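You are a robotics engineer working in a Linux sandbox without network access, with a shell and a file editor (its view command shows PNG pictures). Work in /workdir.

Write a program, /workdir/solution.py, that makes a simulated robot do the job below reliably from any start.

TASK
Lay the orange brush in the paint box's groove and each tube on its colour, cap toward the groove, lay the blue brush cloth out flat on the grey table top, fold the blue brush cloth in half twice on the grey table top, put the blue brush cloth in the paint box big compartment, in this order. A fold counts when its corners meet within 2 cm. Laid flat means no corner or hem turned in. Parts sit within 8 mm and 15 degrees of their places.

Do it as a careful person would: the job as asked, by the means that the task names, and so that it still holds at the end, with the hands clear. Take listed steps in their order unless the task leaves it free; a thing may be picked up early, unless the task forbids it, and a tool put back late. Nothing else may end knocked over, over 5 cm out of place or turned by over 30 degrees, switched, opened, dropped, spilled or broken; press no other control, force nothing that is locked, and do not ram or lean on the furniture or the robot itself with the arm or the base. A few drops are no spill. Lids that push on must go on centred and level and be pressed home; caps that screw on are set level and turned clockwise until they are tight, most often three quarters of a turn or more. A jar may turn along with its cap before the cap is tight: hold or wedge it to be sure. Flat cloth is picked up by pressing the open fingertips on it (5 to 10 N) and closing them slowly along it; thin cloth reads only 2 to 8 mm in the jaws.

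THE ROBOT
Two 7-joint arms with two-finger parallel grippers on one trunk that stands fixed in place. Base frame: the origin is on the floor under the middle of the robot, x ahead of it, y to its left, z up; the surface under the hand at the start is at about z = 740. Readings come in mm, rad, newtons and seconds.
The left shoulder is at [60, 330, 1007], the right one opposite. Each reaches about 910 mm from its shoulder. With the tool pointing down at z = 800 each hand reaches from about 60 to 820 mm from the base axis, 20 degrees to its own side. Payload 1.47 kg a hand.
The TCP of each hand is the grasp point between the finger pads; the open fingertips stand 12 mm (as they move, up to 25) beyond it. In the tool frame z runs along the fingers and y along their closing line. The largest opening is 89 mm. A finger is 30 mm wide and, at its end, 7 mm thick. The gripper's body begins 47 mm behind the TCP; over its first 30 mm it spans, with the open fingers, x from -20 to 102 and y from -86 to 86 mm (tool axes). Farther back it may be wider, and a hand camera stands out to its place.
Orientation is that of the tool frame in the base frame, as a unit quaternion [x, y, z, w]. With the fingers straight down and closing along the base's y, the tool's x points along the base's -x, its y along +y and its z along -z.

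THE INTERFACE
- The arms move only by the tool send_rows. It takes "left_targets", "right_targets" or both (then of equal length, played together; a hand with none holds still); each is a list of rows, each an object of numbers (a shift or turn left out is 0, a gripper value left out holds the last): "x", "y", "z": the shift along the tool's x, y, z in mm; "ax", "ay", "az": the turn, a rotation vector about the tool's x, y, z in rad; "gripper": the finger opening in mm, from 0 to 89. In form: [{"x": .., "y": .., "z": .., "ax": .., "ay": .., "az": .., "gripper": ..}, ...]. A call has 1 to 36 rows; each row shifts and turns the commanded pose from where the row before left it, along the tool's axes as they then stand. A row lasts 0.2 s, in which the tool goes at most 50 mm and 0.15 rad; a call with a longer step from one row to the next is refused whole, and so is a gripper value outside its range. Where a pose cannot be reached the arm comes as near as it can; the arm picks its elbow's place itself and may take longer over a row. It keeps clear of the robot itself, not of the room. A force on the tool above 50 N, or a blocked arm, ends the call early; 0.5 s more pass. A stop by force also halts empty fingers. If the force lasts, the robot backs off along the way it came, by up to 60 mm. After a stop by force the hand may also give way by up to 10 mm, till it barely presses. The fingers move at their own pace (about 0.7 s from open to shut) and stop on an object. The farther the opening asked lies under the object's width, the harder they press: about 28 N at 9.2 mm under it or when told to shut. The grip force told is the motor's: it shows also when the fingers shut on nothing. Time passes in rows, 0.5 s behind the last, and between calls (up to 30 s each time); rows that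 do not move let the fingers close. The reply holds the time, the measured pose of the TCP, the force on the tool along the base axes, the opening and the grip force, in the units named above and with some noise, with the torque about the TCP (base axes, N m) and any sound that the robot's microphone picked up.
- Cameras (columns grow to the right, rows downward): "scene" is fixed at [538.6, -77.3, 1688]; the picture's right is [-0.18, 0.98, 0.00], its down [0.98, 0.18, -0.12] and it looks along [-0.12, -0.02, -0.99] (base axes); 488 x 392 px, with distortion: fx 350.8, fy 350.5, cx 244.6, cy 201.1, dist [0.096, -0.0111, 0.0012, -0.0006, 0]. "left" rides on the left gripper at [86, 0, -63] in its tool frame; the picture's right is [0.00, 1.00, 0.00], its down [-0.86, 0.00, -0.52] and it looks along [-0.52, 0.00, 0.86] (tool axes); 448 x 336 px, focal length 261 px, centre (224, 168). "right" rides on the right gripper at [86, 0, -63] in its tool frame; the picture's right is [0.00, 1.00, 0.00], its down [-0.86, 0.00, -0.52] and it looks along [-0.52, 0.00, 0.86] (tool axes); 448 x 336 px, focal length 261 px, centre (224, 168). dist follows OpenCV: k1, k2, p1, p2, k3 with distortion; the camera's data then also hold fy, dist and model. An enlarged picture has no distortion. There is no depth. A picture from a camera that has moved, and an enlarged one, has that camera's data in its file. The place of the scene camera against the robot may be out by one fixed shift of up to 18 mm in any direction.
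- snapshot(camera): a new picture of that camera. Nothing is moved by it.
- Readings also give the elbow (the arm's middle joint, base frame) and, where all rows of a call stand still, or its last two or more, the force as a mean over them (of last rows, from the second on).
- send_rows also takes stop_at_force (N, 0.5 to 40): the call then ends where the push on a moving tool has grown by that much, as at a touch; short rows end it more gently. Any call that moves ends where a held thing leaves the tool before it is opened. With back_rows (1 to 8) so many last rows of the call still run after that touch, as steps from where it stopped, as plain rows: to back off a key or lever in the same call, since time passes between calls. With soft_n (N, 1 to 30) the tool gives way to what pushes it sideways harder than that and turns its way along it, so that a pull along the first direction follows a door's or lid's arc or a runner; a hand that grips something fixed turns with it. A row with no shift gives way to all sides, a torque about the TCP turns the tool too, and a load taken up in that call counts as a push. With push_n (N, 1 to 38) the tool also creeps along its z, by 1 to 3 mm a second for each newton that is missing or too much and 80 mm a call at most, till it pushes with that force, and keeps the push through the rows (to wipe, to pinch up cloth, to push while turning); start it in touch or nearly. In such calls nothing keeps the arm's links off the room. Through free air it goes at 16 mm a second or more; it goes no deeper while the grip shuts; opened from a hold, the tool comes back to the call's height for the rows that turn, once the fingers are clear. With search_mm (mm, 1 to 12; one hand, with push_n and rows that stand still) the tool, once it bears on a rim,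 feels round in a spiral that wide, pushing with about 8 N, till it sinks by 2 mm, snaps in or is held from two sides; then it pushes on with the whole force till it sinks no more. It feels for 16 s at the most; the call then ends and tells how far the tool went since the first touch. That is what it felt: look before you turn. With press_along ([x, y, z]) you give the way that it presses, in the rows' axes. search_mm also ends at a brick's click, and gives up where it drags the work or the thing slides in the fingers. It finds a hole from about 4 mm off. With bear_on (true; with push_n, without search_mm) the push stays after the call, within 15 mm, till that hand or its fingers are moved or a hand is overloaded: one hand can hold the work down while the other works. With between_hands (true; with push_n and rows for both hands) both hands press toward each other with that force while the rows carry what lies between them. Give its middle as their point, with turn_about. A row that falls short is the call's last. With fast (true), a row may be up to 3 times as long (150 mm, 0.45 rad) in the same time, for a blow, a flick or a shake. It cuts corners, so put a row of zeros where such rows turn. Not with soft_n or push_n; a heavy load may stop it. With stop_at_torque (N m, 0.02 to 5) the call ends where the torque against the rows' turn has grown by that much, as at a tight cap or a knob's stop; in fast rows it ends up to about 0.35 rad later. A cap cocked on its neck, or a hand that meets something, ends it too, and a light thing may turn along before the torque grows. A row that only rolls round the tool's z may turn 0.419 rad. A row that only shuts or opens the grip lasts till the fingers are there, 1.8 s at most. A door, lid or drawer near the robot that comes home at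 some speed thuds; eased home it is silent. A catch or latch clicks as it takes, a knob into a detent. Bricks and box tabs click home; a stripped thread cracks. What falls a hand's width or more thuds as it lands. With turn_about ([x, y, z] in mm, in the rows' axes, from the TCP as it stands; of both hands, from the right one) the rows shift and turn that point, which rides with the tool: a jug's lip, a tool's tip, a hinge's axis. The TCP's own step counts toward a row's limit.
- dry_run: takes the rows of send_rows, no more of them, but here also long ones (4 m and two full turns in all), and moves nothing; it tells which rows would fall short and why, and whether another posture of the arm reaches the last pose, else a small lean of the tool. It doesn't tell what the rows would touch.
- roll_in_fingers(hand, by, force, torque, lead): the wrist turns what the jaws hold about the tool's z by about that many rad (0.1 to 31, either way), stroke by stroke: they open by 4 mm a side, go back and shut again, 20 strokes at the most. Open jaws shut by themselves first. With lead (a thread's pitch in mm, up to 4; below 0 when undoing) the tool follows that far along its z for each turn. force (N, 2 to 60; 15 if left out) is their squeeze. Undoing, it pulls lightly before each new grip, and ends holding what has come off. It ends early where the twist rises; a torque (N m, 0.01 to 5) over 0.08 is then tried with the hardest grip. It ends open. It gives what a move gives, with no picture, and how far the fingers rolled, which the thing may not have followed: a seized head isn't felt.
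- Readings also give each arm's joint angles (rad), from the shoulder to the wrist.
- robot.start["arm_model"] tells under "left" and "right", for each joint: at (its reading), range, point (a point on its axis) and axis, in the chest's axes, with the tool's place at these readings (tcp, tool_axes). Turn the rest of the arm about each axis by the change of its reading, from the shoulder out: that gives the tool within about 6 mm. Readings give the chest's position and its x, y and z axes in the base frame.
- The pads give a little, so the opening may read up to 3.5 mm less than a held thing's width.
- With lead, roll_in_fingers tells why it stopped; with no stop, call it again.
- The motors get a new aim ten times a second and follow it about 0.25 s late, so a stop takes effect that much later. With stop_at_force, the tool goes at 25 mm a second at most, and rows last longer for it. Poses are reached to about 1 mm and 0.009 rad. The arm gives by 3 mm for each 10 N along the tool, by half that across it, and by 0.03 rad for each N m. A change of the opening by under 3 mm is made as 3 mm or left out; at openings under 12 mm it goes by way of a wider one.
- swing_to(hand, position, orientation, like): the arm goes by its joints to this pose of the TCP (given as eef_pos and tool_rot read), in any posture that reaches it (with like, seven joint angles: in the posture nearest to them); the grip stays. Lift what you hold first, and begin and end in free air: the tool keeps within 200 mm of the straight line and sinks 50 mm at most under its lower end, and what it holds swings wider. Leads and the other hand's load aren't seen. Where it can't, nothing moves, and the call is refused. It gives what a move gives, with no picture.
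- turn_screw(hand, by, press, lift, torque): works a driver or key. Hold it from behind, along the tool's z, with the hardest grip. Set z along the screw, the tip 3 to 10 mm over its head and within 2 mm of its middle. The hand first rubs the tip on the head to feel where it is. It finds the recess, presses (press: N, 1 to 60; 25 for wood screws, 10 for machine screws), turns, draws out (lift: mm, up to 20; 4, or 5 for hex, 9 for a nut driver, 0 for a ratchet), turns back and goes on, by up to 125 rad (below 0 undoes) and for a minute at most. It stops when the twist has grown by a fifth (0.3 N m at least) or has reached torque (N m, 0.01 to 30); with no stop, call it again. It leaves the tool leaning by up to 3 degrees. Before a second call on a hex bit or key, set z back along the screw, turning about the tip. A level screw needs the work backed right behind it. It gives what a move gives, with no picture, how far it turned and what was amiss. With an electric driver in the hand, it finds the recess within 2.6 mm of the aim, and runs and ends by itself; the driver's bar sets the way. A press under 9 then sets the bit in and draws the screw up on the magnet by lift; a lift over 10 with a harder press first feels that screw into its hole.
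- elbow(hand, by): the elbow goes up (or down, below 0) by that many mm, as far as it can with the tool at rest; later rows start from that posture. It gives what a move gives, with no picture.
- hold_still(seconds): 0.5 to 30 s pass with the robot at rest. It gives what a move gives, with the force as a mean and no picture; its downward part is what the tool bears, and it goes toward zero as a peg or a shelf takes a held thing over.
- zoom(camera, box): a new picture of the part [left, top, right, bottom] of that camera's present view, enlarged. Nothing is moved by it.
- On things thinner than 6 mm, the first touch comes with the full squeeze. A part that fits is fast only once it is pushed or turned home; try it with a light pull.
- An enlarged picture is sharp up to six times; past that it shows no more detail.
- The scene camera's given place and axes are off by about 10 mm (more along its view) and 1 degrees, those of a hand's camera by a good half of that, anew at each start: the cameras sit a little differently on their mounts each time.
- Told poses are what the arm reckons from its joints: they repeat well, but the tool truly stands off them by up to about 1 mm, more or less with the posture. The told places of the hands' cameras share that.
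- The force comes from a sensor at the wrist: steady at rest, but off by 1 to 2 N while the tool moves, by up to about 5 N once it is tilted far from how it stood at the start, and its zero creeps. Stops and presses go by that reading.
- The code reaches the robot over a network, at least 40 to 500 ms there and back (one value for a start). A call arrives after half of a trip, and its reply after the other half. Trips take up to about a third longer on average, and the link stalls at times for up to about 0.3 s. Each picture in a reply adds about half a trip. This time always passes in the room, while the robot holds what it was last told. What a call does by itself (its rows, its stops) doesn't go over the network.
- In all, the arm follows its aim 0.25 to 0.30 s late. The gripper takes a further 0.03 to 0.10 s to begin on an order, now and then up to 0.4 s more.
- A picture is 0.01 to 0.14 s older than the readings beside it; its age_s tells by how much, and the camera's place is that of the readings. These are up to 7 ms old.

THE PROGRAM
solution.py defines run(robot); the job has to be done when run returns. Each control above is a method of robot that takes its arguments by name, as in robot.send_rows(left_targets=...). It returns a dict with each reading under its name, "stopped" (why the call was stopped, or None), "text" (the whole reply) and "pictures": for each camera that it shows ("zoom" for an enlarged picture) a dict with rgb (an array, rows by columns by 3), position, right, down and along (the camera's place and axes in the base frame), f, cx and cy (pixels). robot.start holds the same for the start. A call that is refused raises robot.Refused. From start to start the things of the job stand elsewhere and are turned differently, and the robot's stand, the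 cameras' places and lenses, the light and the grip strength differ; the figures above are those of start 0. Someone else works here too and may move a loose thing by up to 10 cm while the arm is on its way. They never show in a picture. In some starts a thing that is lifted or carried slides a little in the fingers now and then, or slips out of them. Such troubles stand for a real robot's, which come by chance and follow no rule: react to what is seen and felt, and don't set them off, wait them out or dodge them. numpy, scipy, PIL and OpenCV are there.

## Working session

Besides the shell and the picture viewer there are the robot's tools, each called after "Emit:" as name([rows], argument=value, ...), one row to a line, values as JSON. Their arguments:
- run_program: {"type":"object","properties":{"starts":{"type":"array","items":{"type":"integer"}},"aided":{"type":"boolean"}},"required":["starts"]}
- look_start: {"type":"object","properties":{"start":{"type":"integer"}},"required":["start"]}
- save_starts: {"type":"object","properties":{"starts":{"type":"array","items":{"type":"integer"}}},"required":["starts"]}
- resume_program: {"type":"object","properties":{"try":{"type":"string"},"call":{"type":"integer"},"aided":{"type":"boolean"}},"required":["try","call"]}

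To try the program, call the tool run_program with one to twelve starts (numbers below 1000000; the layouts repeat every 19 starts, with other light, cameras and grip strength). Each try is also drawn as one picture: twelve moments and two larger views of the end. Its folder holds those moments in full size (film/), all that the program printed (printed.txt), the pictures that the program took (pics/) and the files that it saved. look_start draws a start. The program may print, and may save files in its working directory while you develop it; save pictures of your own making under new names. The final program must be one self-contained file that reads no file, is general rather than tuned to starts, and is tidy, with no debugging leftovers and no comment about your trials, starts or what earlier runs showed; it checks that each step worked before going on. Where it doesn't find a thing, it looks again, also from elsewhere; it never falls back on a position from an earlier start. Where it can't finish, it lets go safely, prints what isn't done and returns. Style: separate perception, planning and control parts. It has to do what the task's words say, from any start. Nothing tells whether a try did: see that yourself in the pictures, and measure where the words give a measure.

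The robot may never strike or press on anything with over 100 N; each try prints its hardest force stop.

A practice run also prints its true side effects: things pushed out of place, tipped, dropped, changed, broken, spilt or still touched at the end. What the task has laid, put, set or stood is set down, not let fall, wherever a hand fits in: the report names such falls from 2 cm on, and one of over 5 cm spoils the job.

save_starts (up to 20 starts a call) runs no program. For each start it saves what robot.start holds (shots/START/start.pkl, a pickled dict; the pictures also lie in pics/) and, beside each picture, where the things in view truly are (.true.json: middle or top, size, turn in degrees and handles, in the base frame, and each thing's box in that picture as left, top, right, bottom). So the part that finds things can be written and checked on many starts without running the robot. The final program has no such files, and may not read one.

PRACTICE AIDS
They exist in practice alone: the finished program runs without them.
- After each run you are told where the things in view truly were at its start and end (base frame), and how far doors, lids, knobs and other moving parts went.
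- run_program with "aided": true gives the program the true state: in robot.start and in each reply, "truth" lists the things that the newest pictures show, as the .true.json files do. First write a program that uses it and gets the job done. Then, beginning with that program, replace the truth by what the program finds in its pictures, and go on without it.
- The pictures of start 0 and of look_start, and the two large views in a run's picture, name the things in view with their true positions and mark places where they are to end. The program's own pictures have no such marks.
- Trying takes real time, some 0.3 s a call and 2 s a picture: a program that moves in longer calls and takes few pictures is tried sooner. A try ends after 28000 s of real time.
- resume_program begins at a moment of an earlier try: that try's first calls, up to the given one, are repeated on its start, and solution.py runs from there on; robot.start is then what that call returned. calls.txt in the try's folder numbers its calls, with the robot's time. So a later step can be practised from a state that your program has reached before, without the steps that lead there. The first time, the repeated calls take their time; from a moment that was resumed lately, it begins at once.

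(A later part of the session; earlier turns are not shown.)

```bash
cd /workdir && cat src/g_control.py src/h_job.py; cat dev/build.sh dev/wrap.py dev/s.sh
```

```text
# ======================================================================================================================
# Control
# ======================================================================================================================

class Arms:
    """Drives the two hands by poses in the base frame."""

    def __init__(self, robot):
        self.robot = robot
        self.reading = robot.start
        self.aims = {hand: self.pose(hand) for hand in HANDS}

    def pose(self, hand):
        axes = Rotation.from_quat(self.reading[f"{hand}_tool_rot"]).as_matrix()
        p = np.array(self.reading[f"{hand}_eef_pos"], float)
        lean = unit(axes[:2, 2]) * math.acos(min(1.0, -axes[2, 2]))
        yaw = angle_of((lean_matrix(lean).T @ axes)[:, 1]) - PI / 2
        wrist = wrist_middle(hand, p) + SIDE[hand] * self.reading[f"{hand}_joint angles"][6]
        return Pose(p, wrist + wrap(yaw - wrist), lean)

    def opening(self, hand):
        return self.reading[f"{hand}_opening"]

    @staticmethod
    def rows(poses):
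        """The steps from each pose to the next, in the tool's axes."""
        rows = []
        for a, b in zip(poses, poses[1:]):
            step = np.r_[a.axes.T @ (b.p - a.p), Rotation.from_matrix(a.axes.T @ b.axes).as_rotvec()]
            rows.append(dict(zip(("x", "y", "z", "ax", "ay", "az"), step.tolist())))
            if b.opening is not None:
                rows[-1]["gripper"] = float(b.opening)
        return rows

    def play(self, paths, **options):
        """Plays a row for each step of each hand's path. True if nothing stopped them."""
        rows = {hand: self.rows(path) for hand, path in paths.items()}
        count = max(len(r) for r in rows.values())
        size = math.ceil(count / math.ceil(count / 36))
        for first in range(0, count, size):
            self.reading = self.robot.send_rows(**{f"{hand}_targets": r[first:first + size] for hand, r in rows.items()}, **options)
            if self.reading["stopped"]:
                break
        for hand, path in paths.items():
            pose, end = self.pose(hand), path[-1]
            there = not self.reading["stopped"] and not options and distance(pose.p, end.p) < 2.5 and abs(pose.axes - end.axes).max() < 0.02
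            self.aims[hand] = end.raised(0.0) if there else pose
        return not self.reading["stopped"]

    def move(self, ways, step=45.0, **options):
        """Takes the hands through their poses together, by at most step mm a row."""
        paths = {hand: [self.aims[hand]] for hand in ways}
        for stage in zip(*ways.values()):
            legs = [(paths[hand], paths[hand][-1], pose) for hand, pose in zip(ways, stage)]
            count = max(max(distance(a.p, b.p) / step, (abs(b.yaw - a.yaw) + distance(a.lean, b.lean)) / 0.14) for _, a, b in legs)
            count = max(1, math.ceil(count - 1e-6))
            for path, a, b in legs:
                path += [a.toward(b, (k + 1) / count) for k in range(count)]
        return self.play(paths, **options)

    def go(self, hand, *poses, step=45.0, **options):
        return self.move({hand: poses}, step, **options)

    def grip(self, hands, openings, **options):
        return self.play({hand: [self.aims[hand]] + [self.aims[hand].raised(0.0, o) for o in openings] for hand in hands}, **options)

    def travel(self, goals):
        """Takes the hands to their goals above all that lies on the table. True if they got there."""
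        ways = {hand: [self.aims[hand], goal.at_height(max(goal.p[2], HOVER_Z), goal.opening), goal] for hand, goal in goals.items()}
        for hand, (here, *_) in ways.items():
            ways[hand][0] = air_pose(hand, here.p[:2], HOVER_Z, here.yaw) if here.p[2] < HOVER_Z - 10 else here
        self.move(ways)
        if any(distance(self.pose(hand).p, goal.p) > 2.5 for hand, goal in goals.items()):
            self.move({hand: [goal] for hand, goal in goals.items()})
        return all(distance(self.pose(hand).p, goal.p) < 6 for hand, goal in goals.items())

    def rest(self, *hands):
        goals = {hand: rest_pose(hand, self.aims[hand].yaw) for hand in hands}
        goals = {hand: goal for hand, goal in goals.items() if distance(goal.p, self.aims[hand].p) > 10}
        if goals:
            self.travel(goals)

    def alone(self, hand, goal):
        """Takes one hand to its goal, after the other has made way."""
        self.rest(*(other for other in HANDS if other != hand))
        return self.travel({hand: goal})

    # ---- The brush and the tubes ----

    def take(self, hand, plan, aside=0.0):
        """From above a part: down round it, grip and lift. True if it is in the fingers."""
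        pose = Pose(plan.take.p + aside * plan.take.axes[:, 1], plan.take.yaw, plan.take.lean)
        self.go(hand, pose.raised(45, plan.opening), pose.at_height(max(pose.p[2] + 16, RIM_Z + 30)), step=20)
        if not self.go(hand, pose, step=4, stop_at_force=4) and self.pose(hand).p[2] > pose.p[2] + 1.5:
            self.go(hand, pose.raised(45), step=20)
            return False
        self.grip([hand], [plan.width, plan.width - 9.5, plan.width - 9.5])
        if not self.holds(hand, plan):
            self.let_go(hand, plan.opening)
            return False
        return self.go(hand, pose.at_height(plan.carry_z), step=12) and self.holds(hand, plan)

    def holds(self, hand, plan):
        return plan.width - 6.5 < self.opening(hand) < plan.width + 9

    def lay(self, hand, plan):
        """Carries the part low, so that it cannot fall far, and sets it down."""
        if self.go(hand, plan.lay.at_height(plan.carry_z), step=30) and self.holds(hand, plan):
            self.go(hand, plan.lay, step=5, stop_at_force=5)
        self.let_go(hand, max(self.opening(hand), plan.width) + 4.5)

    def let_go(self, hand, opening):
        self.grip([hand], [opening, opening])
        self.go(hand, self.aims[hand].raised(45), step=15)

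    # ---- The cloth ----

    def slide(self, tracks, yaws, step):
        """From above the tracks' starts: presses the shut fingers on the cloth and draws it along them."""
        def on_cloth(hand, xy, dz):
            return tip_pose(hand, xy, TABLE_Z + dz, yaws[hand], 0.0, opening=0.0)

        self.move({hand: [on_cloth(hand, track[0], 35)] for hand, track in tracks.items()}, 25)
        self.move({hand: [on_cloth(hand, track[0], 4)] for hand, track in tracks.items()}, 12)
        self.grip(tracks, [0] * 4, push_n=5)
        dz = {hand: self.aims[hand].p[2] - on_cloth(hand, track[0], 0).p[2] for hand, track in tracks.items()}
        self.move({hand: [on_cloth(hand, xy, dz[hand]) for xy in track[1:]] for hand, track in tracks.items()}, step, push_n=5)
        self.move({hand: [air_pose(hand, self.aims[hand].p[:2], HOVER_Z, yaws[hand])] for hand in tracks}, 30)

    def pinch(self, pinches):
        """From above the hems: presses on them, shuts slowly and lifts a little. Gives the thickness in each hand."""
        hands = [pinch.hand for pinch in pinches]
        self.move({pinch.hand: [pinch.pose(pinch.opening, 35)] for pinch in pinches}, 25)
        self.move({pinch.hand: [pinch.pose(pinch.opening, 4)] for pinch in pinches}, 12)
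        self.grip(hands, [pinches[0].opening] * 5, push_n=7)
        self.play({pinch.hand: pinch.closing() for pinch in pinches}, push_n=7)
        self.move({hand: [self.aims[hand].raised(15)] for hand in hands}, 8)
        return [self.opening(hand) for hand in hands]


# ======================================================================================================================
# The job
# ======================================================================================================================

class Unfinished(Exception):
    """A step cannot be done."""


class Job:
    def __init__(self, robot):
        self.arms = Arms(robot)
        self.eyes = Eyes(robot)
        self.box = None
        self.slots = None
        self.parts = {}

    def look_down(self, hand, xy, height):
        self.arms.alone(hand, camera_pose(hand, np.clip(xy, (380, -550), (680, 550)), height))
        return self.eyes.look(hand)

    def survey(self):
        self.arms.rest(*HANDS)
        view = self.eyes.look("scene")
        rough = find_box(view, (560, 0), 450, turns(4))
        self.eyes.balanced(view, rough)
        views, guesses = [], []
        for hand in HANDS[::-1]:
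            view = self.look_down(hand, rough.to_base((-40, 0)), 430)
            rough = find_box(view, rough.xy, 70, turns(2, rough.yaw, 0.2))
            views.append(self.eyes.balanced(view, rough))
            for pose in calibration_poses(hand, rough):
                self.arms.travel({hand: pose})
                views.append(self.eyes.look(hand))
            guesses += [rough] * (len(views) - len(guesses))
        self.slots = read_labels(views[0], guesses[0])
        self.box, mounts, misfit = calibrate(views, guesses, self.slots)
        self.eyes.mounts.update(mounts)
        return misfit

    def see_cloth(self, hand, xy):
        view = self.look_down(hand, xy, 520)
        return find_cloth(view, xy, 400)

    def slide_cloth(self, cloth, tracks, yaws, step):
        self.arms.travel({hand: air_pose(hand, tracks[hand][0], HOVER_Z, yaws[hand], OPEN) for hand in HANDS})
        print("still there", [cloth.still_there(self.eyes.look(hand), slack=15) for hand in HANDS])
        self.arms.slide(tracks, yaws, step)

    def uncover(self):
        cloth = self.see_cloth("left", self.box.to_base((200, -20)))
        self.slide_cloth(cloth, tracks_off_box(cloth, self.box), {"left": PI, "right": 0.4 - PI}, 12)

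    def see_layout(self, last):
        view = self.look_down("left", self.box.to_base((-25, 0)), 410)
        self.box = fit_box(view, self.box)
        parts = {}
        for name in COLOURS + (BRUSH,):
            place = track_part(view, name, self.parts[name]) if name in self.parts else None
            place = place or find_part(view, name, self.box.xy, 200, [] if name == BRUSH else list(parts.values()))
            if place:
                parts[name] = place
        self.parts = parts
        return Layout(self.box, parts, last)

    def stow_parts(self):
        order = [BRUSH] + sorted(COLOURS, key=lambda colour: -abs(SLOT_V[self.slots[colour]]))
        name = None
        for _ in range(14):
            layout = self.see_layout(name)
            goals = {name: part_goal(name, place, self.box, self.slots) for name, place in self.parts.items()}
            todo = [name for name in order if name in goals and not self.parts[name].near(goals[name], 6.5, 0.17)]
            if not todo:
                return
            name = todo[0]
            plan = plan_transfer("left", name, layout, goals[name])
            self.arms.travel({"left": plan.take.at_height(HOVER_Z + 5, OPEN)})
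            place = track_part(self.eyes.look("left"), name, self.parts[name])
            print("hover", name, self.parts[name].xy, place and place.xy, plan.take.p, plan.opening, plan.lay.p)
            if self.arms.take("left", plan):
                self.arms.lay("left", plan)
                self.parts[name] = goals[name]

    def lay_flat(self):
        cloth = self.see_cloth("left", (680, 60))
        goal = folding_place(self.box)
        self.slide_cloth(cloth, tracks_to_spread(cloth, goal), {"left": 1.5 * PI - 0.5, "right": -0.5 * PI}, 20)
        return self.see_cloth("right", goal + (180, 0))

    def fold(self, cloth, plans):
        pinches = [pinch for pinch, _, _ in plans]
        self.arms.travel({pinch.hand: pinch.pose(pinch.opening).at_height(HOVER_Z, OPEN) for pinch in pinches})
        print("still there", [cloth.still_there(self.eyes.look(pinch.hand)) for pinch in pinches])
        print("NOTE openings", self.arms.pinch(pinches))
        self.arms.move({pinch.hand: arc for pinch, arc, _ in plans}, 16)
        self.arms.move({pinch.hand: out for pinch, _, out in plans}, 12)
        view = self.look_down("right", cloth.corners[:2].mean(0) + (90, 0), 520)
        return find_cloth(view, cloth.centre, 400)

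    def put_in_box(self, cloth):
        pinch, way = carry_to_box(cloth, self.box)
        hand = pinch.hand
        self.arms.alone(hand, pinch.pose(pinch.opening).at_height(HOVER_Z, OPEN))
        print("still there", cloth.still_there(self.eyes.look(hand)))
        print("NOTE openings", self.arms.pinch([pinch]))
        self.arms.go(hand, *way, step=14)
        self.arms.grip([hand], [10, 20, 30, 40])
        self.arms.go(hand, self.arms.aims[hand].at_height(HOVER_Z), step=20)
        self.see_layout(None)


def run(robot):
    job = Job(robot)
    print("misfit", job.survey(), job.box.xy, job.box.yaw)
    job.uncover()
    job.stow_parts()
    cloth = job.lay_flat()
    cloth = job.fold(cloth, first_fold(cloth))
    cloth = job.fold(cloth, second_fold(cloth))
    job.put_in_box(cloth)
    job.arms.rest(*HANDS)
#!/bin/bash
# build.sh [extra files]: solution.py = src + wrapper + extras ; build.sh final: src alone
cd /workdir
if [ "$1" = final ]; then cat src/*.py > solution.py; else cat src/*.py dev/wrap.py "$@" > solution.py; fi
python -c "import ast;ast.parse(open('/workdir/solution.py').read())" && wc -l solution.py


# ---------------- development wrapper ----------------
import pickle, sys, traceback, time
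np.set_printoptions(precision=1, suppress=True, linewidth=220)
_log = open('log.txt', 'w')
def print(*a):
    _log.write(' '.join(map(str, a)) + '\n'); _log.flush()
def _stack():
    f = sys._getframe(2); names = []
    while f and len(names) < 6:
        if not f.f_code.co_name.startswith(('_', '<')): names.append(f.f_code.co_name)
        f = f.f_back
    return names
class Spy:
    def __init__(s, r): s.r = r; s.start = r.start; s.Refused = r.Refused; s.n = 0; s.truth = None; s.t = 0
    def __getattr__(s, name):
        def call(**kw):
            r = getattr(s.r, name)(**kw); s.n += 1; st = _stack(); s.t = r.get('time_s', s.t)
            if name in ('snapshot', 'zoom'):
                pic = r['pictures']['zoom' if name == 'zoom' else kw['camera']]; s.truth = r.get('truth')
                tag = '-'.join([n for n in st if n not in ('look', 'look_down', 'run', 'main', 'call')][:2])
                pickle.dump(dict(pic=pic, truth=s.truth, mounts=JOB[0].eyes.mounts, balances=JOB[0].eyes.balances), open(f"p{s.n:03d}_{kw['camera']}_{tag}.pkl", 'wb'))
                print(f'[{s.n}] PIC', kw['camera'], tag)
            elif name == 'send_rows':
                hs = [h for h in HANDS if h + '_targets' in kw]
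                print(f"[{s.n}] t={s.t} {'/'.join(st[1:4])}", *[f"{h[0]} {r[h+'_eef_pos']} F={r[h+'_wrist_force']} o={r[h+'_opening']}" for h in hs])
                if r['stopped']: print('   STOP', r['stopped'][:140])
                for l in r['text'].split('\n'):
                    if 'short' in l or 'sound' in l.lower(): print('   SHORT', l[:200])
            return r
        return call
JOB = []; SPY = []
_init = Job.__init__
def _job_init(self, robot):
    _init(self, robot); JOB.append(self)
Job.__init__ = _job_init
def _true(name):
    for t in SPY[0].truth or []:
        if t['name'] == name: return t
_fc = find_cloth
def find_cloth(view, *a, **k):
    c = _fc(view, *a, **k); t = _true('blue brush cloth')
    if c is not None:
        print('CLOTH', c.corners.round().astype(int).tolist(), 'len', c.lengths, 'gaps', c.gaps, 'area', round(c.area / np.prod(CLOTH_SIDES), 3), c.whole)
    if t:
        C = np.array(t['own_corners'])
        print('TRUE ', C.astype(int).tolist(), t['top_z'], t['lies_open'], {f'{i}{j}': (round(distance(C[i, :2], C[j, :2])), round(distance(C[i], C[j]))) for i in range(4) for j in range(i + 1, 4) if distance(C[i], C[j]) < 100})
    return c
_sl = Job.see_layout
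def _see_layout(self, *a, **k):
    L = _sl(self, *a, **k); out = []
    for n, p in self.parts.items():
        t = _true('orange brush' if n == BRUSH else n + ' small tube')
        out.append(f"{n}:{p.xy.round().astype(int).tolist()},{math.degrees(wrap(p.yaw)):.0f}" + (f" e{(p.xy - t['centre'][:2]).round().astype(int).tolist()}" if t else ''))
    print('LAYOUT', self.box.xy, f'{math.degrees(self.box.yaw):.1f}', ' '.join(out).replace(', ', ','))
    return L
Job.see_layout = _see_layout
_run = run
def run(robot):
    spy = Spy(robot); SPY.append(spy)
    try: globals().get('experiment', _run)(spy)
    except Exception: print(traceback.format_exc())
#!/bin/bash
# s.sh run 'keep-regex' [width]
for d in $(ls -d runs/$1_start* | awk -F'start' '{print $2" "$0}' | sort -n | cut -d' ' -f2); do echo "== ${d#runs/}"; grep -E "$2" $d/log.txt | sed -E "s/'//g; s/, /,/g; s/ +/ /g; s/np.float64//g" | cut -c1-${3:-170}; done
```

```bash
cd /workdir && cat dev/xlib.py dev/x2.py dev/x1.py dev/starts.py dev/cv.py; ls runs | tail -40; cat dev/calt.py dev/partt.py dev/plant.py
```

```text
def T(job, tag=None):
    job.eyes.look('scene'); t = _true('blue brush cloth')
    if t is None:
        for h in HANDS:
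            job.eyes.look(h); t = t or _true('blue brush cloth')
    C = np.array(t['own_corners'])
    if tag:
        I = job.idx; D = C[I]; f = lambda a, b: (D[a] - D[b]).round().astype(int).tolist()
        if tag[0] == '1': print('RES', tag, 'L', f(3, 0), 'R', f(2, 1), 'near', D[0, :2].astype(int).tolist(), t['top_z'], t['lies_open'])
        else: print('RES', tag, '0-1', f(0, 1), '3-1', f(3, 1), '2-1', f(2, 1), 'max', round(max(distance(a, b) for a in D for b in D)), 'at', D[1, :2].astype(int).tolist(), t['top_z'], t['lies_open'])
    return C
def quad(C):
    c = Cloth.__new__(Cloth); C = np.array(C, float)[:, :2]; o = np.argsort(C[:, 0]); n = o[:2][np.argsort(-C[o[:2], 1])]; f = o[2:][np.argsort(C[o[2:], 1])]
    c.idx = np.r_[n, f]; c.corners = C[c.idx]; c.centre = c.corners.mean(0); return c
def quick_flat(job):
    A = job.arms; C = T(job); y0 = _true('grey table top')['top'][1] + 450; job.box = Place((438, y0), 0)
    def slide(tracks, yaws, step):
        A.travel({h: air_pose(h, tracks[h][0], HOVER_Z, yaws[h], 0) for h in HANDS}); A.slide(tracks, yaws, step)
    slide(tracks_off_box(quad(C), job.box), {"left": PI, "right": 0.4 - PI}, 12)
    slide(tracks_to_spread(quad(T(job)), folding_place(job.box)), {"left": 1.5 * PI - 0.5, "right": -0.5 * PI}, 20)
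    c = quad(T(job)); job.idx = c.idx; return c
def do_fold(job, plans):
    A = job.arms; pinches = [p for p, _, _ in plans]
    A.travel({p.hand: p.pose(p.opening).at_height(HOVER_Z, p.opening) for p in pinches})
    print('RES o', A.pinch(pinches))
    A.move({p.hand: arc for p, arc, _ in plans}, 16); A.move({p.hand: out for p, _, out in plans}, 12)
def overview(job, xy):
    job.arms.travel({'right': camera_pose('right', xy, 330), 'left': rest_pose('left', job.arms.aims['left'].yaw)})
    job.eyes.look('right')
def wipe(job, lines, z):
    A = job.arms; P = lambda h, xy, dz: tip_pose(h, xy, TABLE_Z + dz, A.aims[h].yaw, 0, opening=0)
    A.move({h: [P(h, a, 70), P(h, a, 25), P(h, a + unit(b - a) * 15, z), P(h, b, z), P(h, b, 70)] for h, (a, b) in lines.items()}, 14)
def pat(job, spots, f=3):
    A = job.arms; P = lambda h, xy, dz: tip_pose(h, xy, TABLE_Z + dz, A.aims[h].yaw, 0, opening=0)
    A.move({h: [P(h, a, 70), P(h, a, 30), P(h, a, 6)] for h, a in spots.items()}, 14); A.grip(spots, [0] * 5, push_n=f)
    A.move({h: [P(h, a, 30), P(h, a, 70)] for h, a in spots.items()}, 10)
#        inset still bite height lean | still2 height lean bulge
VAR = {0: (18, 0, 40, 110, 0, 0, 110, 0.6, 1), 1: (35, 0, 40, 110, 0, 0, 110, 0.6, 0.5), 2: (50, 0, 40, 110, 0, 0, 90, 0.6, 0), 3: (18, 1, 40, 110, 0, 1, 110, 0.6, 1),
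       4: (35, 1, 40, 110, 0, 1, 110, 0.6, 0.5), 6: (50, 1, 40, 110, 0, 1, 90, 0.6, 0), 7: (18, 0, 32, 110, 0, 0, 90, 0.3, 0.5), 9: (35, 0, 32, 110, 0, 0, 80, 0.3, 0),
       10: (50, 0, 32, 110, 0, 0, 80, 0.6, 1), 11: (35, 1, 32, 110, 0, 1, 90, 0.3, 0.5), 12: (35, 0, 40, 90, 0.4, 0, 90, 0.9, 0.5), 18: (35, 0, 26, 110, 0, 0, 70, 0, 0.5)}
def experiment(robot):
    st = STARTS[int(robot.start['left_eef_pos'][0] * 10)]; v = VAR[st]; print('RES', v)
    FOLD1.update(zip(('inset', 'still', 'bite', 'height', 'lean'), v)); FOLD1.update(opening=v[2] + 9, short=v[2] - 3); FOLD2.update(zip(('still', 'height', 'lean', 'bulge'), v[5:]))
    job = Job(robot); c = quick_flat(job); print('RES flat', c.corners[0])
    do_fold(job, first_fold(c)); D = T(job, '1 fold')[job.idx][:, :2]
    N = {'left': D[0] + (0, -16), 'right': D[1] + (0, 16)}
    wipe(job, {h: (p + (75, 0), p - (20, 0)) for h, p in N.items()}, 6); T(job, '1 wipe')
    pat(job, {h: p + (14, 0) for h, p in N.items()}); D = T(job, '1 pat ')[job.idx][:, :2]
    L, R = D[[0, 3]].mean(0), D[[1, 2]].mean(0); w = left_of(unit(R - L)) * 180; c = quad([L, R, R + w, L + w])
    overview(job, c.centre)
    do_fold(job, second_fold(c)); D = T(job, '2 fold')[job.idx][:, :2]
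    overview(job, c.centre - (0, 75))
    job.arms.travel({'right': air_pose('right', D[1] + (16, 75), HOVER_Z, -PI, 0)})
    wipe(job, {'right': (D[1] + (16, 90), D[1] + (16, -25))}, 9); T(job, '2 wipe')
    pat(job, {'right': D[1] + (16, 14)}); T(job, '2 pat ')
    overview(job, c.centre - (0, 75))
#        inset still height lean short low | still2 height lean short
VAR = {0: (18, 1, 110, 0, 37, 7, 1, 110, 0.6, 42), 1: (35, 1, 110, 0, 37, 7, 1, 110, 0.6, 42), 2: (50, 1, 110, 0, 37, 7, 1, 110, 0.6, 46), 3: (65, 1, 110, 0, 37, 7, 1, 110, 0.6, 46),
       4: (35, 0, 110, 0, 37, 7, 0, 110, 0.6, 42), 6: (50, 0, 110, 0, 37, 7, 0, 110, 0.6, 42), 7: (65, 0, 110, 0, 37, 7, 0, 110, 0.6, 46), 9: (35, 1, 110, 0.4, 37, 7, 1, 100, 0.6, 42),
       10: (50, 1, 110, 0.4, 37, 7, 1, 100, 0.6, 46), 11: (65, 1, 110, 0.4, 37, 7, 1, 120, 0.6, 42), 12: (50, 1, 130, 0.4, 37, 7, 1, 120, 0.6, 46), 18: (80, 1, 110, 0.4, 37, 7, 1, 110, 0.8, 42)}
def experiment(robot):
    st = STARTS[int(robot.start['left_eef_pos'][0] * 10)]; v = VAR[st]; print('NOTE', v)
    FOLD1.update(zip(('inset', 'still', 'height', 'lean', 'short', 'low'), v)); FOLD2.update(zip(('still', 'height', 'lean', 'short'), v[6:]))
    job = Job(robot)
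    print("misfit", job.survey(), job.box.xy, job.box.yaw)
    job.uncover()
    if st in (0, 3, 4, 12): job.stow_parts()
    else: job.see_layout(None)
    cloth = job.lay_flat()
    cloth = job.fold(cloth, first_fold(cloth))
    cloth = job.fold(cloth, second_fold(cloth))
    job.put_in_box(cloth)
    find_cloth(job.eyes.look('left'), job.box.xy, 300)
STARTS = {4222: 0, 4641: 1, 4092: 2, 3847: 3, 5315: 4, 3720: 5, 4392: 6, 4027: 7, 5012: 8, 4807: 9, 5561: 10, 2923: 11, 3705: 12, 3765: 13, 3990: 14, 4620: 15, 5082: 16, 3895: 17, 4193: 18}
import sys,glob,pickle
exec(''.join(open(f).read() for f in sorted(glob.glob('src/[a-e]_*.py'))))
from PIL import Image
def loadv(f):
    D=pickle.load(open(f,'rb')); cam=f.split('/')[-1].split('_')[1]
    return View(cam,D['pic'],D['mounts'][cam],D['balances'][cam]),D['truth']
def top(v,c,hx,hy,res=1.0,z=743,gain=True):
    xs=np.arange(c[0]+hx,c[0]-hx,-res); ys=np.arange(c[1]+hy,c[1]-hy,-res)
    P=at(grid(xs,ys),z).reshape(len(xs),len(ys),3); uv=v.project(P).astype(np.float32)
    im=cv2.remap(v.rgb,uv[...,0],uv[...,1],cv2.INTER_CUBIC)
    return np.ascontiguousarray(np.clip(im,0,255).astype(np.uint8)),lambda p:(int((c[1]+hy-p[1])/res),int((c[0]+hx-p[0])/res))
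def sheet(ims,cols,out='v/a.png'):
    h=min(i.shape[0] for i in ims); w=min(i.shape[1] for i in ims); ims=[i[:h,:w] for i in ims]
    while len(ims)%cols: ims.append(ims[0]*0)
    Image.fromarray(np.vstack([np.hstack(ims[i:i+cols]) for i in range(0,len(ims),cols)])).save(out)
def runs(pre): return sorted(glob.glob(f'runs/{pre}_start*'),key=lambda d:int(d.split('start')[1]))
if __name__=='__main__':
    # cv.py run glob index cols hx hy res
    pre,g,k,cols,hx,hy,res=sys.argv[1:8]; ims=[]
    for d in runs(pre):
        fs=sorted(glob.glob(d+'/p*_'+g+'.pkl'))
        try: f=fs[int(k)]
        except IndexError: continue
        v,T=loadv(f); t=[x for x in T or [] if x['name']=='blue brush cloth']; c=find_cloth(v,v.position[:2],400)
        if c is None: continue
        im,px=top(v,c.centre,int(hx),int(hy),float(res))
        for p in c.corners: cv2.circle(im,px(p),2,(255,0,255),-1)
        for i,p in enumerate(t[0]['own_corners'] if t else []): cv2.circle(im,px(p),2,[(255,0,0),(0,160,0),(255,255,0),(0,0,0)][i],-1)
        cv2.putText(im,d.split('start')[1],(3,12),0,0.45,(255,0,255)); ims.append(im)
    sheet(ims,int(cols))
016_start4
016_start6
016_start7
016_start9
017_start0
017_start1
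017_start10
017_start11
017_start12
017_start18
017_start2
017_start3
017_start4
017_start6
017_start7
017_start9
018_start0
018_start1
018_start10
018_start11
018_start12
018_start18
018_start2
018_start3
018_start4
018_start6
018_start7
018_start9
019_start0
019_start1
019_start10
019_start11
019_start12
019_start18
019_start2
019_start3
019_start4
019_start6
019_start7
019_start9
import sys,glob,pickle,time
exec(open('src/a_head.py').read()+open('src/b_view.py').read()+open('src/c_box.py').read())
np.set_printoptions(precision=2,suppress=True,linewidth=200)
out={}
for d in sorted(glob.glob('runs/01[13]_start*')):
    fs=sorted(glob.glob(d+'/p*_cal.pkl'))
    if not fs or d in('runs/011_start0','runs/011_start3'): continue
    Ds=[pickle.load(open(f,'rb')) for f in fs]; cams=[f.split('/')[-1].split('_')[1] for f in fs]
    y0=[t for t in Ds[-1]['truth'] if t['name']=='paint box big compartment'][0]['top'][1]
    st=int(d.split('start')[1]); S=pickle.load(open(f'shots/{st}/start.pkl','rb'))
    V=[View(c,D['pic']) for c,D in zip(cams,Ds)]
    b0=find_box(V[-1],(560,0),450,turns(4))
    if b0 is None: print(d,'no box'); continue
    b1=find_box(V[2],b0.xy,50,turns(2,b0.yaw,0.12))
    b2=b1
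    cs=[np.round(BOX_PATTERN.contrasts(v,b),1) for v,b in ((V[-1],b0),(V[2],b1))]
    bal={'scene':grey_balance(V[-1],b0),'left':grey_balance(V[0],b1),'right':grey_balance(V[4],b2)}
    V=[View(c,D['pic'],np.zeros(6),bal[c]) for c,D in zip(cams,Ds)]
    slots=read_labels(V[2],b1)
    G=[b1]*5+[b0]
    L=[see_labels(v,g,slots) for v,g in zip(V,G)]
    t=time.time(); box,m,res=calibrate(V,G,slots)
    print(d[5:],b0.xy-(438,y0),*cs,bal['left'],[len(l[0]) for l in L],'box',box.xy-(438,y0),f'{math.degrees(box.yaw):.2f} res {res:.2f} {time.time()-t:.1f}s',m['left'][:3],np.degrees(m['left'][3:]))
    if len(sys.argv)>1:
      for v,l in zip(V,L):
        P=box.to_base(l[0]); J=np.array([np.linalg.solve(np.array([v.project(p+e)-v.project(p) for e in np.eye(3)[:2]]).T,q-v.project(p)) for p,q in zip(P,l[1])])
        s=see_ribs(v,box,2.5); e=rib_errors(v,box,s); k=s[1][:,0]>0
        print('    ',v.camera,J.mean(0),J.std(0),k.sum(),np.round([np.median(e[k]) if k.any() else 0,np.median(e[~k]) if (~k).any() else 0,np.median(abs(e))],2))
    out[d]=(m,bal,y0)
pickle.dump(out,open('v/cal.pkl','wb'))
import sys,glob,pickle,time,re
exec(''.join(open(f).read() for f in sorted(glob.glob('src/[a-d]_*.py'))))
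np.set_printoptions(precision=1,suppress=True,linewidth=200)
M=pickle.load(open('v/cal.pkl','rb'))
for tag in sys.argv[1:]:
  R={}
  for d,(m,bal,y0) in M.items():
    for f in sorted(glob.glob(d+f'/p*_left_{tag}.pkl')):
        D=pickle.load(open(f,'rb')); v=View('left',D['pic'],m['left'],bal['left'])
        for t in D['truth']:
            n='brush' if t['name']=='orange brush' else t['name'].split()[0] if 'tube' in t['name'] else None
            if n is None or (tag[0]=='*' and n not in f): continue
            T=Place(t['centre'][:2],math.radians(t['yaw']))
            if not v.sees(at(T.to_base([(-53,0),(53,0)]),754)).all(): continue
            P=PATTERNS[n].refine(v,T); e=T.to_own(P.xy)
            R.setdefault(n,[]).append(np.r_[e,math.degrees(wrap(P.yaw-T.yaw)),PATTERNS[n].score(v,P)*10,PATTERNS[n].contrasts(v,P)])
  for n,r in R.items():
    r=np.array(r); print(tag,n,len(r),'mean',r.mean(0),'sd',r.std(0)[:3],'min',r.min(0)[3:])
import sys,glob,pickle,time,re
exec(''.join(open(f).read() for f in sorted(glob.glob('src/*.py'))))
np.set_printoptions(precision=1,suppress=True,linewidth=200)
for y0 in (80,230):
    box=Place((438,y0),0); slots=dict(black=0,blue=1,green=2,red=3,yellow=4,white=5)
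    parts={'brush':Place((589,y0),-PI/2)}
    for x,a,b in ((444,'yellow','green'),(496,'blue','black'),(548,'red','white')):
        parts[a]=Place((x,y0-66),PI/2); parts[b]=Place((x,y0+66),-PI/2)
    for n in ['brush','black','white','blue','yellow','green','red']:
        t=time.time(); L=Layout(box,parts,None); g=part_goal(n,parts[n],box,slots); p=plan_transfer('left',n,L,g)
        print(n,{k:round(v) for k,v in L.rises.items() if abs(v)>0.5},L.is_free(n,g),L.is_covered(n),p and (p.take.p,round(math.degrees(p.take.yaw)),p.take.lean,p.opening,p.width,p.lay.p,round(math.degrees(p.lay.yaw))),round(time.time()-t,2))
        parts[n]=g
    L=Layout(box,parts,None)
    for n in parts:
        p=plan_transfer('left',n,L,parts[n]); print('  again',n,p and (p.take.p,p.opening,p.lay.p))
M=pickle.load(open('v/cal.pkl','rb'))
for d in ['runs/013_start3','runs/013_start0']:
  m,bal,y0=M[d]
  for tag in ('cloth','slid','flat','fold1','fold2'):
    D=pickle.load(open(sorted(glob.glob(d+f'/p*scene_{tag}.pkl'))[-1],'rb')); v=View('scene',D['pic'],np.zeros(6),bal['scene'])
    c=find_cloth(v,(570,-100),600); T=[t for t in D['truth'] if 'cloth' in t['name']][0]
    print(tag,c.corners.round().tolist(),c.lengths,c.gaps,c.whole,np.array(T['own_corners'])[:,:2].tolist())
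    box=Place((438,y0),0)
    if tag=='cloth': print(covers_box(c,box),tracks_off_box(c,box))
    if tag=='slid': print(np.array(tracks_to_spread(c,folding_place(box))['left']).T)
    if tag=='flat': print([(p.pose(49).p,p.yaw,a[-1].p) for p,a,o in first_fold(c)])
    if tag=='fold1': print([(p.pose(49).p,p.yaw,a[-1].p) for p,a,o in second_fold(c)])
    if tag=='fold2': p,w=carry_to_box(c,box); print(p.hand,p.pose(50).p,p.yaw,[(q.p,round(q.yaw,1)) for q in w])
```

View /workdir/start0/pics/000_scene.png

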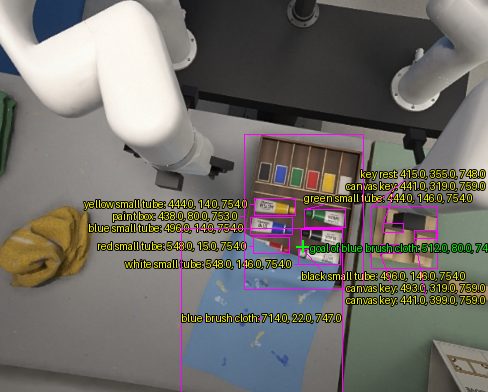

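```bash
cd /workdir && for s in 3 12; do echo == $s; grep -E "LAYOUT|hover|STOP|take|lay/" runs/018_start$s/log.txt | sed -E "s/'//g; s/, /,/g; s/ +/ /g" | grep -vE "go/take|move/go/lay|travel" | cut -c1-230 | head -60; done
```

```text
== 3
LAYOUT [436.5 229.6] -0.1 red:[547,163],90 e[-1,-1] blue:[495,163],90 e[-1,-1] green:[444,296],-90 e[0,0] yellow:[444,164],90 e[0,0] white:[548,296],-90 e[0,0] black:[496,296],-90 e[0,0] brush:[589,229],-90 e[0,-1]
hover brush [588.6 229. ] [588.1 231.1] [586.2 244. 774.4] 17.25 [397.5 244.6 780.4]
[33] t=85.7 grip/take/stow_parts l [585.5,243.4,774.3] F=[-0.1,-0.1,0.1] o=12.2
LAYOUT [436.5 229.7] -0.0 red:[547,164],90 e[-1,0] blue:[495,163],90 e[-1,-1] green:[444,296],-90 e[0,0] yellow:[444,163],90 e[0,-1] white:[548,296],-89 e[0,0] black:[496,296],-90 e[0,0] brush:[398,193],91 e[0,-40]
hover brush [398.2 192.6] [397.4 191.7] [398.2 192.6 794.4] 20.0 [397.5 229.8 780.4]
[45] t=110.7 grip/take/stow_parts l [398.1,192.5,794.1] F=[-0.1,-0.2,0.1] o=3.4
LAYOUT [436.8 230. ] -0.0 red:[548,164],90 e[0,0] blue:[496,164],90 e[0,0] green:[444,296],-90 e[0,0] yellow:[444,164],90 e[0,0] white:[548,296],-89 e[0,0] black:[496,296],-90 e[0,0] brush:[397,192],90 e[-1,-41]
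hover brush [397.4 192.5] [397.6 191.7] [397.4 192.5 794.4] 20.0 [397.8 230. 780.4]
[54] t=128.5 grip/take/stow_parts l [396.6,192.4,795.0] F=[0.2,-0.2,0.2] o=3.0
LAYOUT [436.6 229.8] 0.0 red:[547,163],90 e[-1,-1] blue:[496,163],90 e[0,-1] green:[444,296],-90 e[0,0] yellow:[444,163],90 e[0,-1] white:[548,296],-90 e[0,0] black:[496,296],-90 e[0,0] brush:[398,192],90 e[0,-41]
hover brush [397.5 192.4] [397.5 190.2] [397.5 192.4 794.4] 20.0 [397.6 229.8 780.4]
[63] t=146.6 grip/take/stow_parts l [397.6,192.2,794.1] F=[0.0,0.1,0.0] o=3.0
LAYOUT [436.5 230.1] -0.0 red:[547,164],90 e[-1,0] blue:[495,164],90 e[-1,0] green:[444,296],-90 e[0,0] yellow:[444,164],90 e[0,0] white:[548,297],-89 e[0,1] black:[496,296],-90 e[0,0]
hover white [548. 296.8] [546.8 295.4] [548.2 280.8 776.8] 39.30909090909091 [339.5 333.9 784.3]
[72] t=166.4 grip/take/stow_parts l [547.5,281.1,777.3] F=[0.1,0.2,0.3] o=30.0
LAYOUT [436.4 230.5] -0.2 red:[547,164],90 e[-1,-1] blue:[495,164],90 e[-1,-1] green:[444,296],-90 e[0,0] yellow:[444,164],90 e[0,-1] white:[325,338],-3 e[-1,1] black:[496,296],-90 e[0,0]
hover black [495.9 296.2] [495.2 295.9] [496. 280.2 776.8] 39.30909090909091 [339.1 127. 784.3]
[84] t=189.9 grip/take/stow_parts l [496.4,280.6,777.2] F=[0.1,0.4,0.0] o=30.0
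LAYOUT [436.2 230.3] -0.1 red:[547,164],90 e[-1,-1] blue:[495,164],90 e[-1,-1] green:[444,297],-90 e[0,1] yellow:[443,164],90 e[-1,-1] white:[325,338],-3 e[-1,1] black:[323,124],3 e[-1,-1] brush:[397,193],90 e[-1,-40]
hover brush [397.2 193.1] [397.7 190.4] [397.2 193.1 794.4] 20.0 [397.2 230.4 780.4]
[96] t=213.5 grip/take/stow_parts l [397.1,192.6,794.9] F=[0.0,0.0,-0.1] o=2.3
LAYOUT [436.5 230.4] -0.1 red:[547,164],90 e[-1,-1] blue:[496,164],90 e[0,-1] green:[444,296],-90 e[0,0] yellow:[444,164],90 e[0,-1] white:[325,338],-3 e[-1,1] black:[323,124],3 e[-1,-1]
hover blue [495.5 164.3] [494.9 164. ] [495.6 180.3 776.8] 39.30909090909091 [339.4 170.3 780.3]
[105] t=233.1 grip/take/stow_parts l [495.7,180.8,777.0] F=[0.1,0.3,0.2] o=30.0
LAYOUT [436.4 229.9] -0.1 red:[547,163],90 e[-1,-2] blue:[324,167],3 e[0,-1] green:[444,296],-90 e[0,0] yellow:[444,164],90 e[0,-1] white:[325,337],-4 e[-1,0] black:[323,124],4 e[-1,-1]
hover yellow [443.5 164. ] [443.4 164.7] [443.5 180. 776.8] 39.30909090909091 [339.5 295.4 780.3]
[117] t=257.1 grip/take/stow_parts l [443.3,180.5,777.1] F=[-0.1,0.0,-0.3] o=30.0
LAYOUT [436.5 230.2] -0.1 red:[548,164],90 e[0,-1] blue:[324,168],4 e[0,0] green:[444,296],-90 e[0,0] yellow:[324,295],-1 e[-1,0] white:[324,339],-3 e[-2,0] black:[323,124],3 e[-1,-1]
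hover red [547.5 164.1] [547. 164.3] [547.5 180.1 776.8] 39.30909090909091 [339.5 252.1 780.3]
[129] t=281.1 grip/take/stow_parts l [547.4,179.6,776.4] F=[-0.2,0.0,-0.1] o=30.4
LAYOUT [436.4 230.5] -0.0 red:[325,251],-1 e[-1,1] blue:[323,168],3 e[-1,0] green:[444,296],-90 e[0,0] yellow:[324,295],-1 e[-1,0] white:[325,339],-3 e[-1,0] black:[323,125],4 e[-1,0] brush:[397,193],90 e[-1,-40]
hover brush [397.2 193.1] [397.4 191.7] [397.2 193.1 794.4] 20.0 [402.4 230.5 780.4]
[141] t=304.8 grip/take/stow_parts l [396.9,193.6,794.5] F=[0.0,0.1,0.1] o=3.0
LAYOUT [436.5 230.4] -0.1 red:[325,251],-1 e[-1,1] blue:[324,167],3 e[0,-1] green:[444,297],-90 e[0,1] yellow:[324,295],-1 e[-1,0] white:[325,339],-2 e[-1,0] black:[323,125],3 e[-1,0] brush:[398,194],90 e[0,-39]
hover brush [397.8 194. ] [397.1 192.6] [397.8 194. 794.4] 20.0 [402.5 230.4 780.4]
[150] t=322.9 grip/take/stow_parts l [397.4,194.5,794.4] F=[0.1,0.0,0.3] o=3.4
LAYOUT [436.4 230.3] -0.1 red:[325,251],-0 e[-1,1] blue:[324,168],3 e[0,0] green:[444,296],-90 e[0,0] yellow:[324,295],-1 e[-1,0] white:[324,339],-3 e[-2,0] black:[323,125],4 e[-1,0]
hover green [443.6 296.4] [443.8 295.9] [443.6 280.4 776.8] 39.30909090909091 [339.3 208.7 781.4]
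[159] t=342.6 grip/take/stow_parts l [443.0,279.9,777.1] F=[-0.2,0.1,0.2] o=30.0
LAYOUT [436.3 230.4] -0.0 red:[325,251],-1 e[-1,1] blue:[323,168],3 e[-1,1] green:[322,208],-1 e[-1,0] yellow:[324,295],-1 e[-1,0] white:[325,339],-3 e[-1,0] black:[323,124],3 e[-1,-1] brush:[397,193],90 e[-1,-40]
hover brush [397.2 193. ] [397.4 190.5] [397.2 193. 794.4] 20.0 [402.3 230.4 780.4]
[171] t=366.1 grip/take/stow_parts l [397.7,192.9,794.3] F=[0.0,0.3,0.0] o=3.0
LAYOUT [436.4 230.3] -0.1 red:[325,251],-1 e[-1,1] blue:[324,167],3 e[0,0] green:[322,208],-1 e[-1,0] yellow:[324,295],-1 e[-1,0] white:[325,339],-3 e[-1,0] black:[323,125],4 e[-1,0]
== 12
LAYOUT [437.1 180.8] 0.2 red:[549,115],90 e[1,0] blue:[496,115],91 e[0,1] green:[444,247],-90 e[0,1] yellow:[445,115],91 e[1,1] white:[549,248],-89 e[1,2] black:[496,247],-90 e[0,1] brush:[589,180],-89 e[0,-1]
hover brush [589.1 180.4] [588.4 181.9] [585.8 195.3 774.4] 19.25 [398.1 195.7 780.4]
[33] t=76.4 grip/take/stow_parts l [585.5,195.0,774.0] F=[-0.4,-0.2,0.3] o=12.2
LAYOUT [436.6 181.2] 0.2 red:[548,115],90 e[0,0] blue:[496,115],90 e[0,1] green:[444,247],-90 e[0,1] yellow:[444,115],91 e[0,1] white:[548,248],-89 e[0,2] black:[495,247],-91 e[-1,1] brush:[398,142],90 e[0,-40]
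hover brush [397.8 142.3] [398.1 141.5] [397.8 142.3 794.4] 20.0 [397.6 181.1 780.4]
[45] t=98.6 grip/take/stow_parts l [397.7,142.3,794.0] F=[-0.3,-0.1,0.2] o=3.2
LAYOUT [436.8 181.1] 0.2 red:[549,115],90 e[1,0] blue:[496,115],91 e[0,1] green:[444,248],-89 e[0,2] yellow:[444,114],90 e[0,0] white:[549,248],-89 e[1,2] black:[496,248],-89 e[0,2] brush:[399,143],91 e[1,-39]
hover brush [398.7 142.9] [398.2 139.8] [398.7 142.9 794.4] 20.0 [397.8 181. 780.4]
[54] t=114.7 grip/take/stow_parts l [398.7,142.8,794.2] F=[-0.4,-0.2,0.4] o=3.2
LAYOUT [436.8 181.2] 0.2 red:[549,116],89 e[1,1] blue:[496,115],90 e[0,1] green:[444,248],-90 e[0,2] yellow:[444,115],90 e[0,1] white:[548,248],-89 e[0,2] black:[496,247],-89 e[0,1]
hover white [548.3 248.2] [547.3 246.2] [548.5 232.2 776.8] 39.30909090909091 [339.4 284.6 784.3]
[63] t=132.3 grip/take/stow_parts l [548.8,231.6,777.8] F=[0.0,0.3,0.2] o=29.4
LAYOUT [436.5 182.4] -0.0 red:[548,116],90 e[1,1] blue:[496,116],90 e[1,1] green:[444,248],-90 e[0,1] yellow:[444,116],90 e[1,0] white:[324,289],-3 e[-1,2] black:[496,249],-90 e[0,2]
hover black [496. 248.7] [495.6 247.2] [496.1 232.7 776.8] 39.30909090909091 [339.5 78.6 784.3]
[75] t=153.4 grip/take/stow_parts l [496.3,233.3,776.4] F=[-0.3,-0.1,0.1] o=30.4
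LAYOUT [436.8 182.2] -0.0 red:[548,116],90 e[1,1] blue:[496,116],90 e[1,1] green:[444,248],-90 e[0,1] yellow:[444,116],91 e[1,0] white:[325,289],-3 e[0,2] black:[325,76],3 e[0,0]
hover blue [496. 115.6] [495. 116.2] [495.9 131.6 776.8] 39.30909090909091 [339.8 121.9 780.3]
[87] t=174.6 grip/take/stow_parts l [496.3,130.6,776.3] F=[-0.1,-0.1,0.2] o=30.1
LAYOUT [436.8 182.1] -0.0 red:[548,116],90 e[1,1] blue:[325,119],4 e[0,0] green:[444,249],-90 e[0,2] yellow:[444,116],90 e[1,0] white:[324,289],-3 e[-1,2] black:[325,76],3 e[0,0]
hover yellow [444.2 115.6] [443.1 116.5] [444.2 131.6 776.8] 39.30909090909091 [339.8 247.4 780.7]
[99] t=196.0 grip/take/stow_parts l [443.5,130.9,777.0] F=[-0.1,-0.2,0.4] o=30.1
LAYOUT [436.5 182.1] -0.0 red:[548,116],91 e[1,1] blue:[324,119],3 e[-1,0] green:[444,248],-90 e[0,1] yellow:[324,248],0 e[-1,1] white:[324,291],-3 e[-1,1] black:[325,76],4 e[0,0] brush:[398,144],91 e[0,-39]
hover brush [398.4 143.8] [397.6 142.7] [398.4 143.8 794.4] 20.0 [397.5 182.2 780.4]
[111] t=217.2 grip/take/stow_parts l [398.5,143.5,794.6] F=[-0.3,-0.1,0.2] o=3.2
LAYOUT [436.8 182.3] 0.0 red:[548,116],90 e[1,1] blue:[325,119],3 e[0,0] green:[444,248],-90 e[0,1] yellow:[324,247],-0 e[-1,0] white:[324,291],-3 e[-1,1] black:[325,76],3 e[0,0]
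hover red [548.1 116.1] [547.2 116.2] [548.1 132.1 776.8] 39.30909090909091 [339.8 204. 780.3]
[120] t=234.9 grip/take/stow_parts l [547.9,132.5,777.1] F=[-0.3,-0.2,0.3] o=29.4
LAYOUT [436.7 181.9] -0.0 red:[323,204],0 e[-1,1] blue:[325,119],4 e[0,0] green:[444,248],-90 e[0,1] yellow:[324,247],-1 e[-1,0] white:[325,291],-2 e[0,1] black:[325,76],4 e[0,0]
hover green [443.9 247.8] [444. 247.1] [443.8 231.8 776.8] 39.30909090909091 [339.7 160.2 781.9]
[132] t=256.5 grip/take/stow_parts l [443.3,231.6,776.9] F=[-0.4,0.0,0.2] o=30.1
LAYOUT [436.8 182.1] -0.0 red:[323,204],0 e[-1,1] blue:[325,119],3 e[0,1] green:[325,161],-0 e[0,0] yellow:[324,247],-0 e[-1,0] white:[325,290],-3 e[0,0] black:[325,76],3 e[0,0]
LAYOUT [436.6 182.1] -0.0 red:[323,204],1 e[-1,1] blue:[324,119],3 e[-1,1] green:[324,161],0 e[-1,0] yellow:[324,248],0 e[-1,1] white:[324,290],-3 e[-1,0] black:[325,77],4 e[0,1]
```

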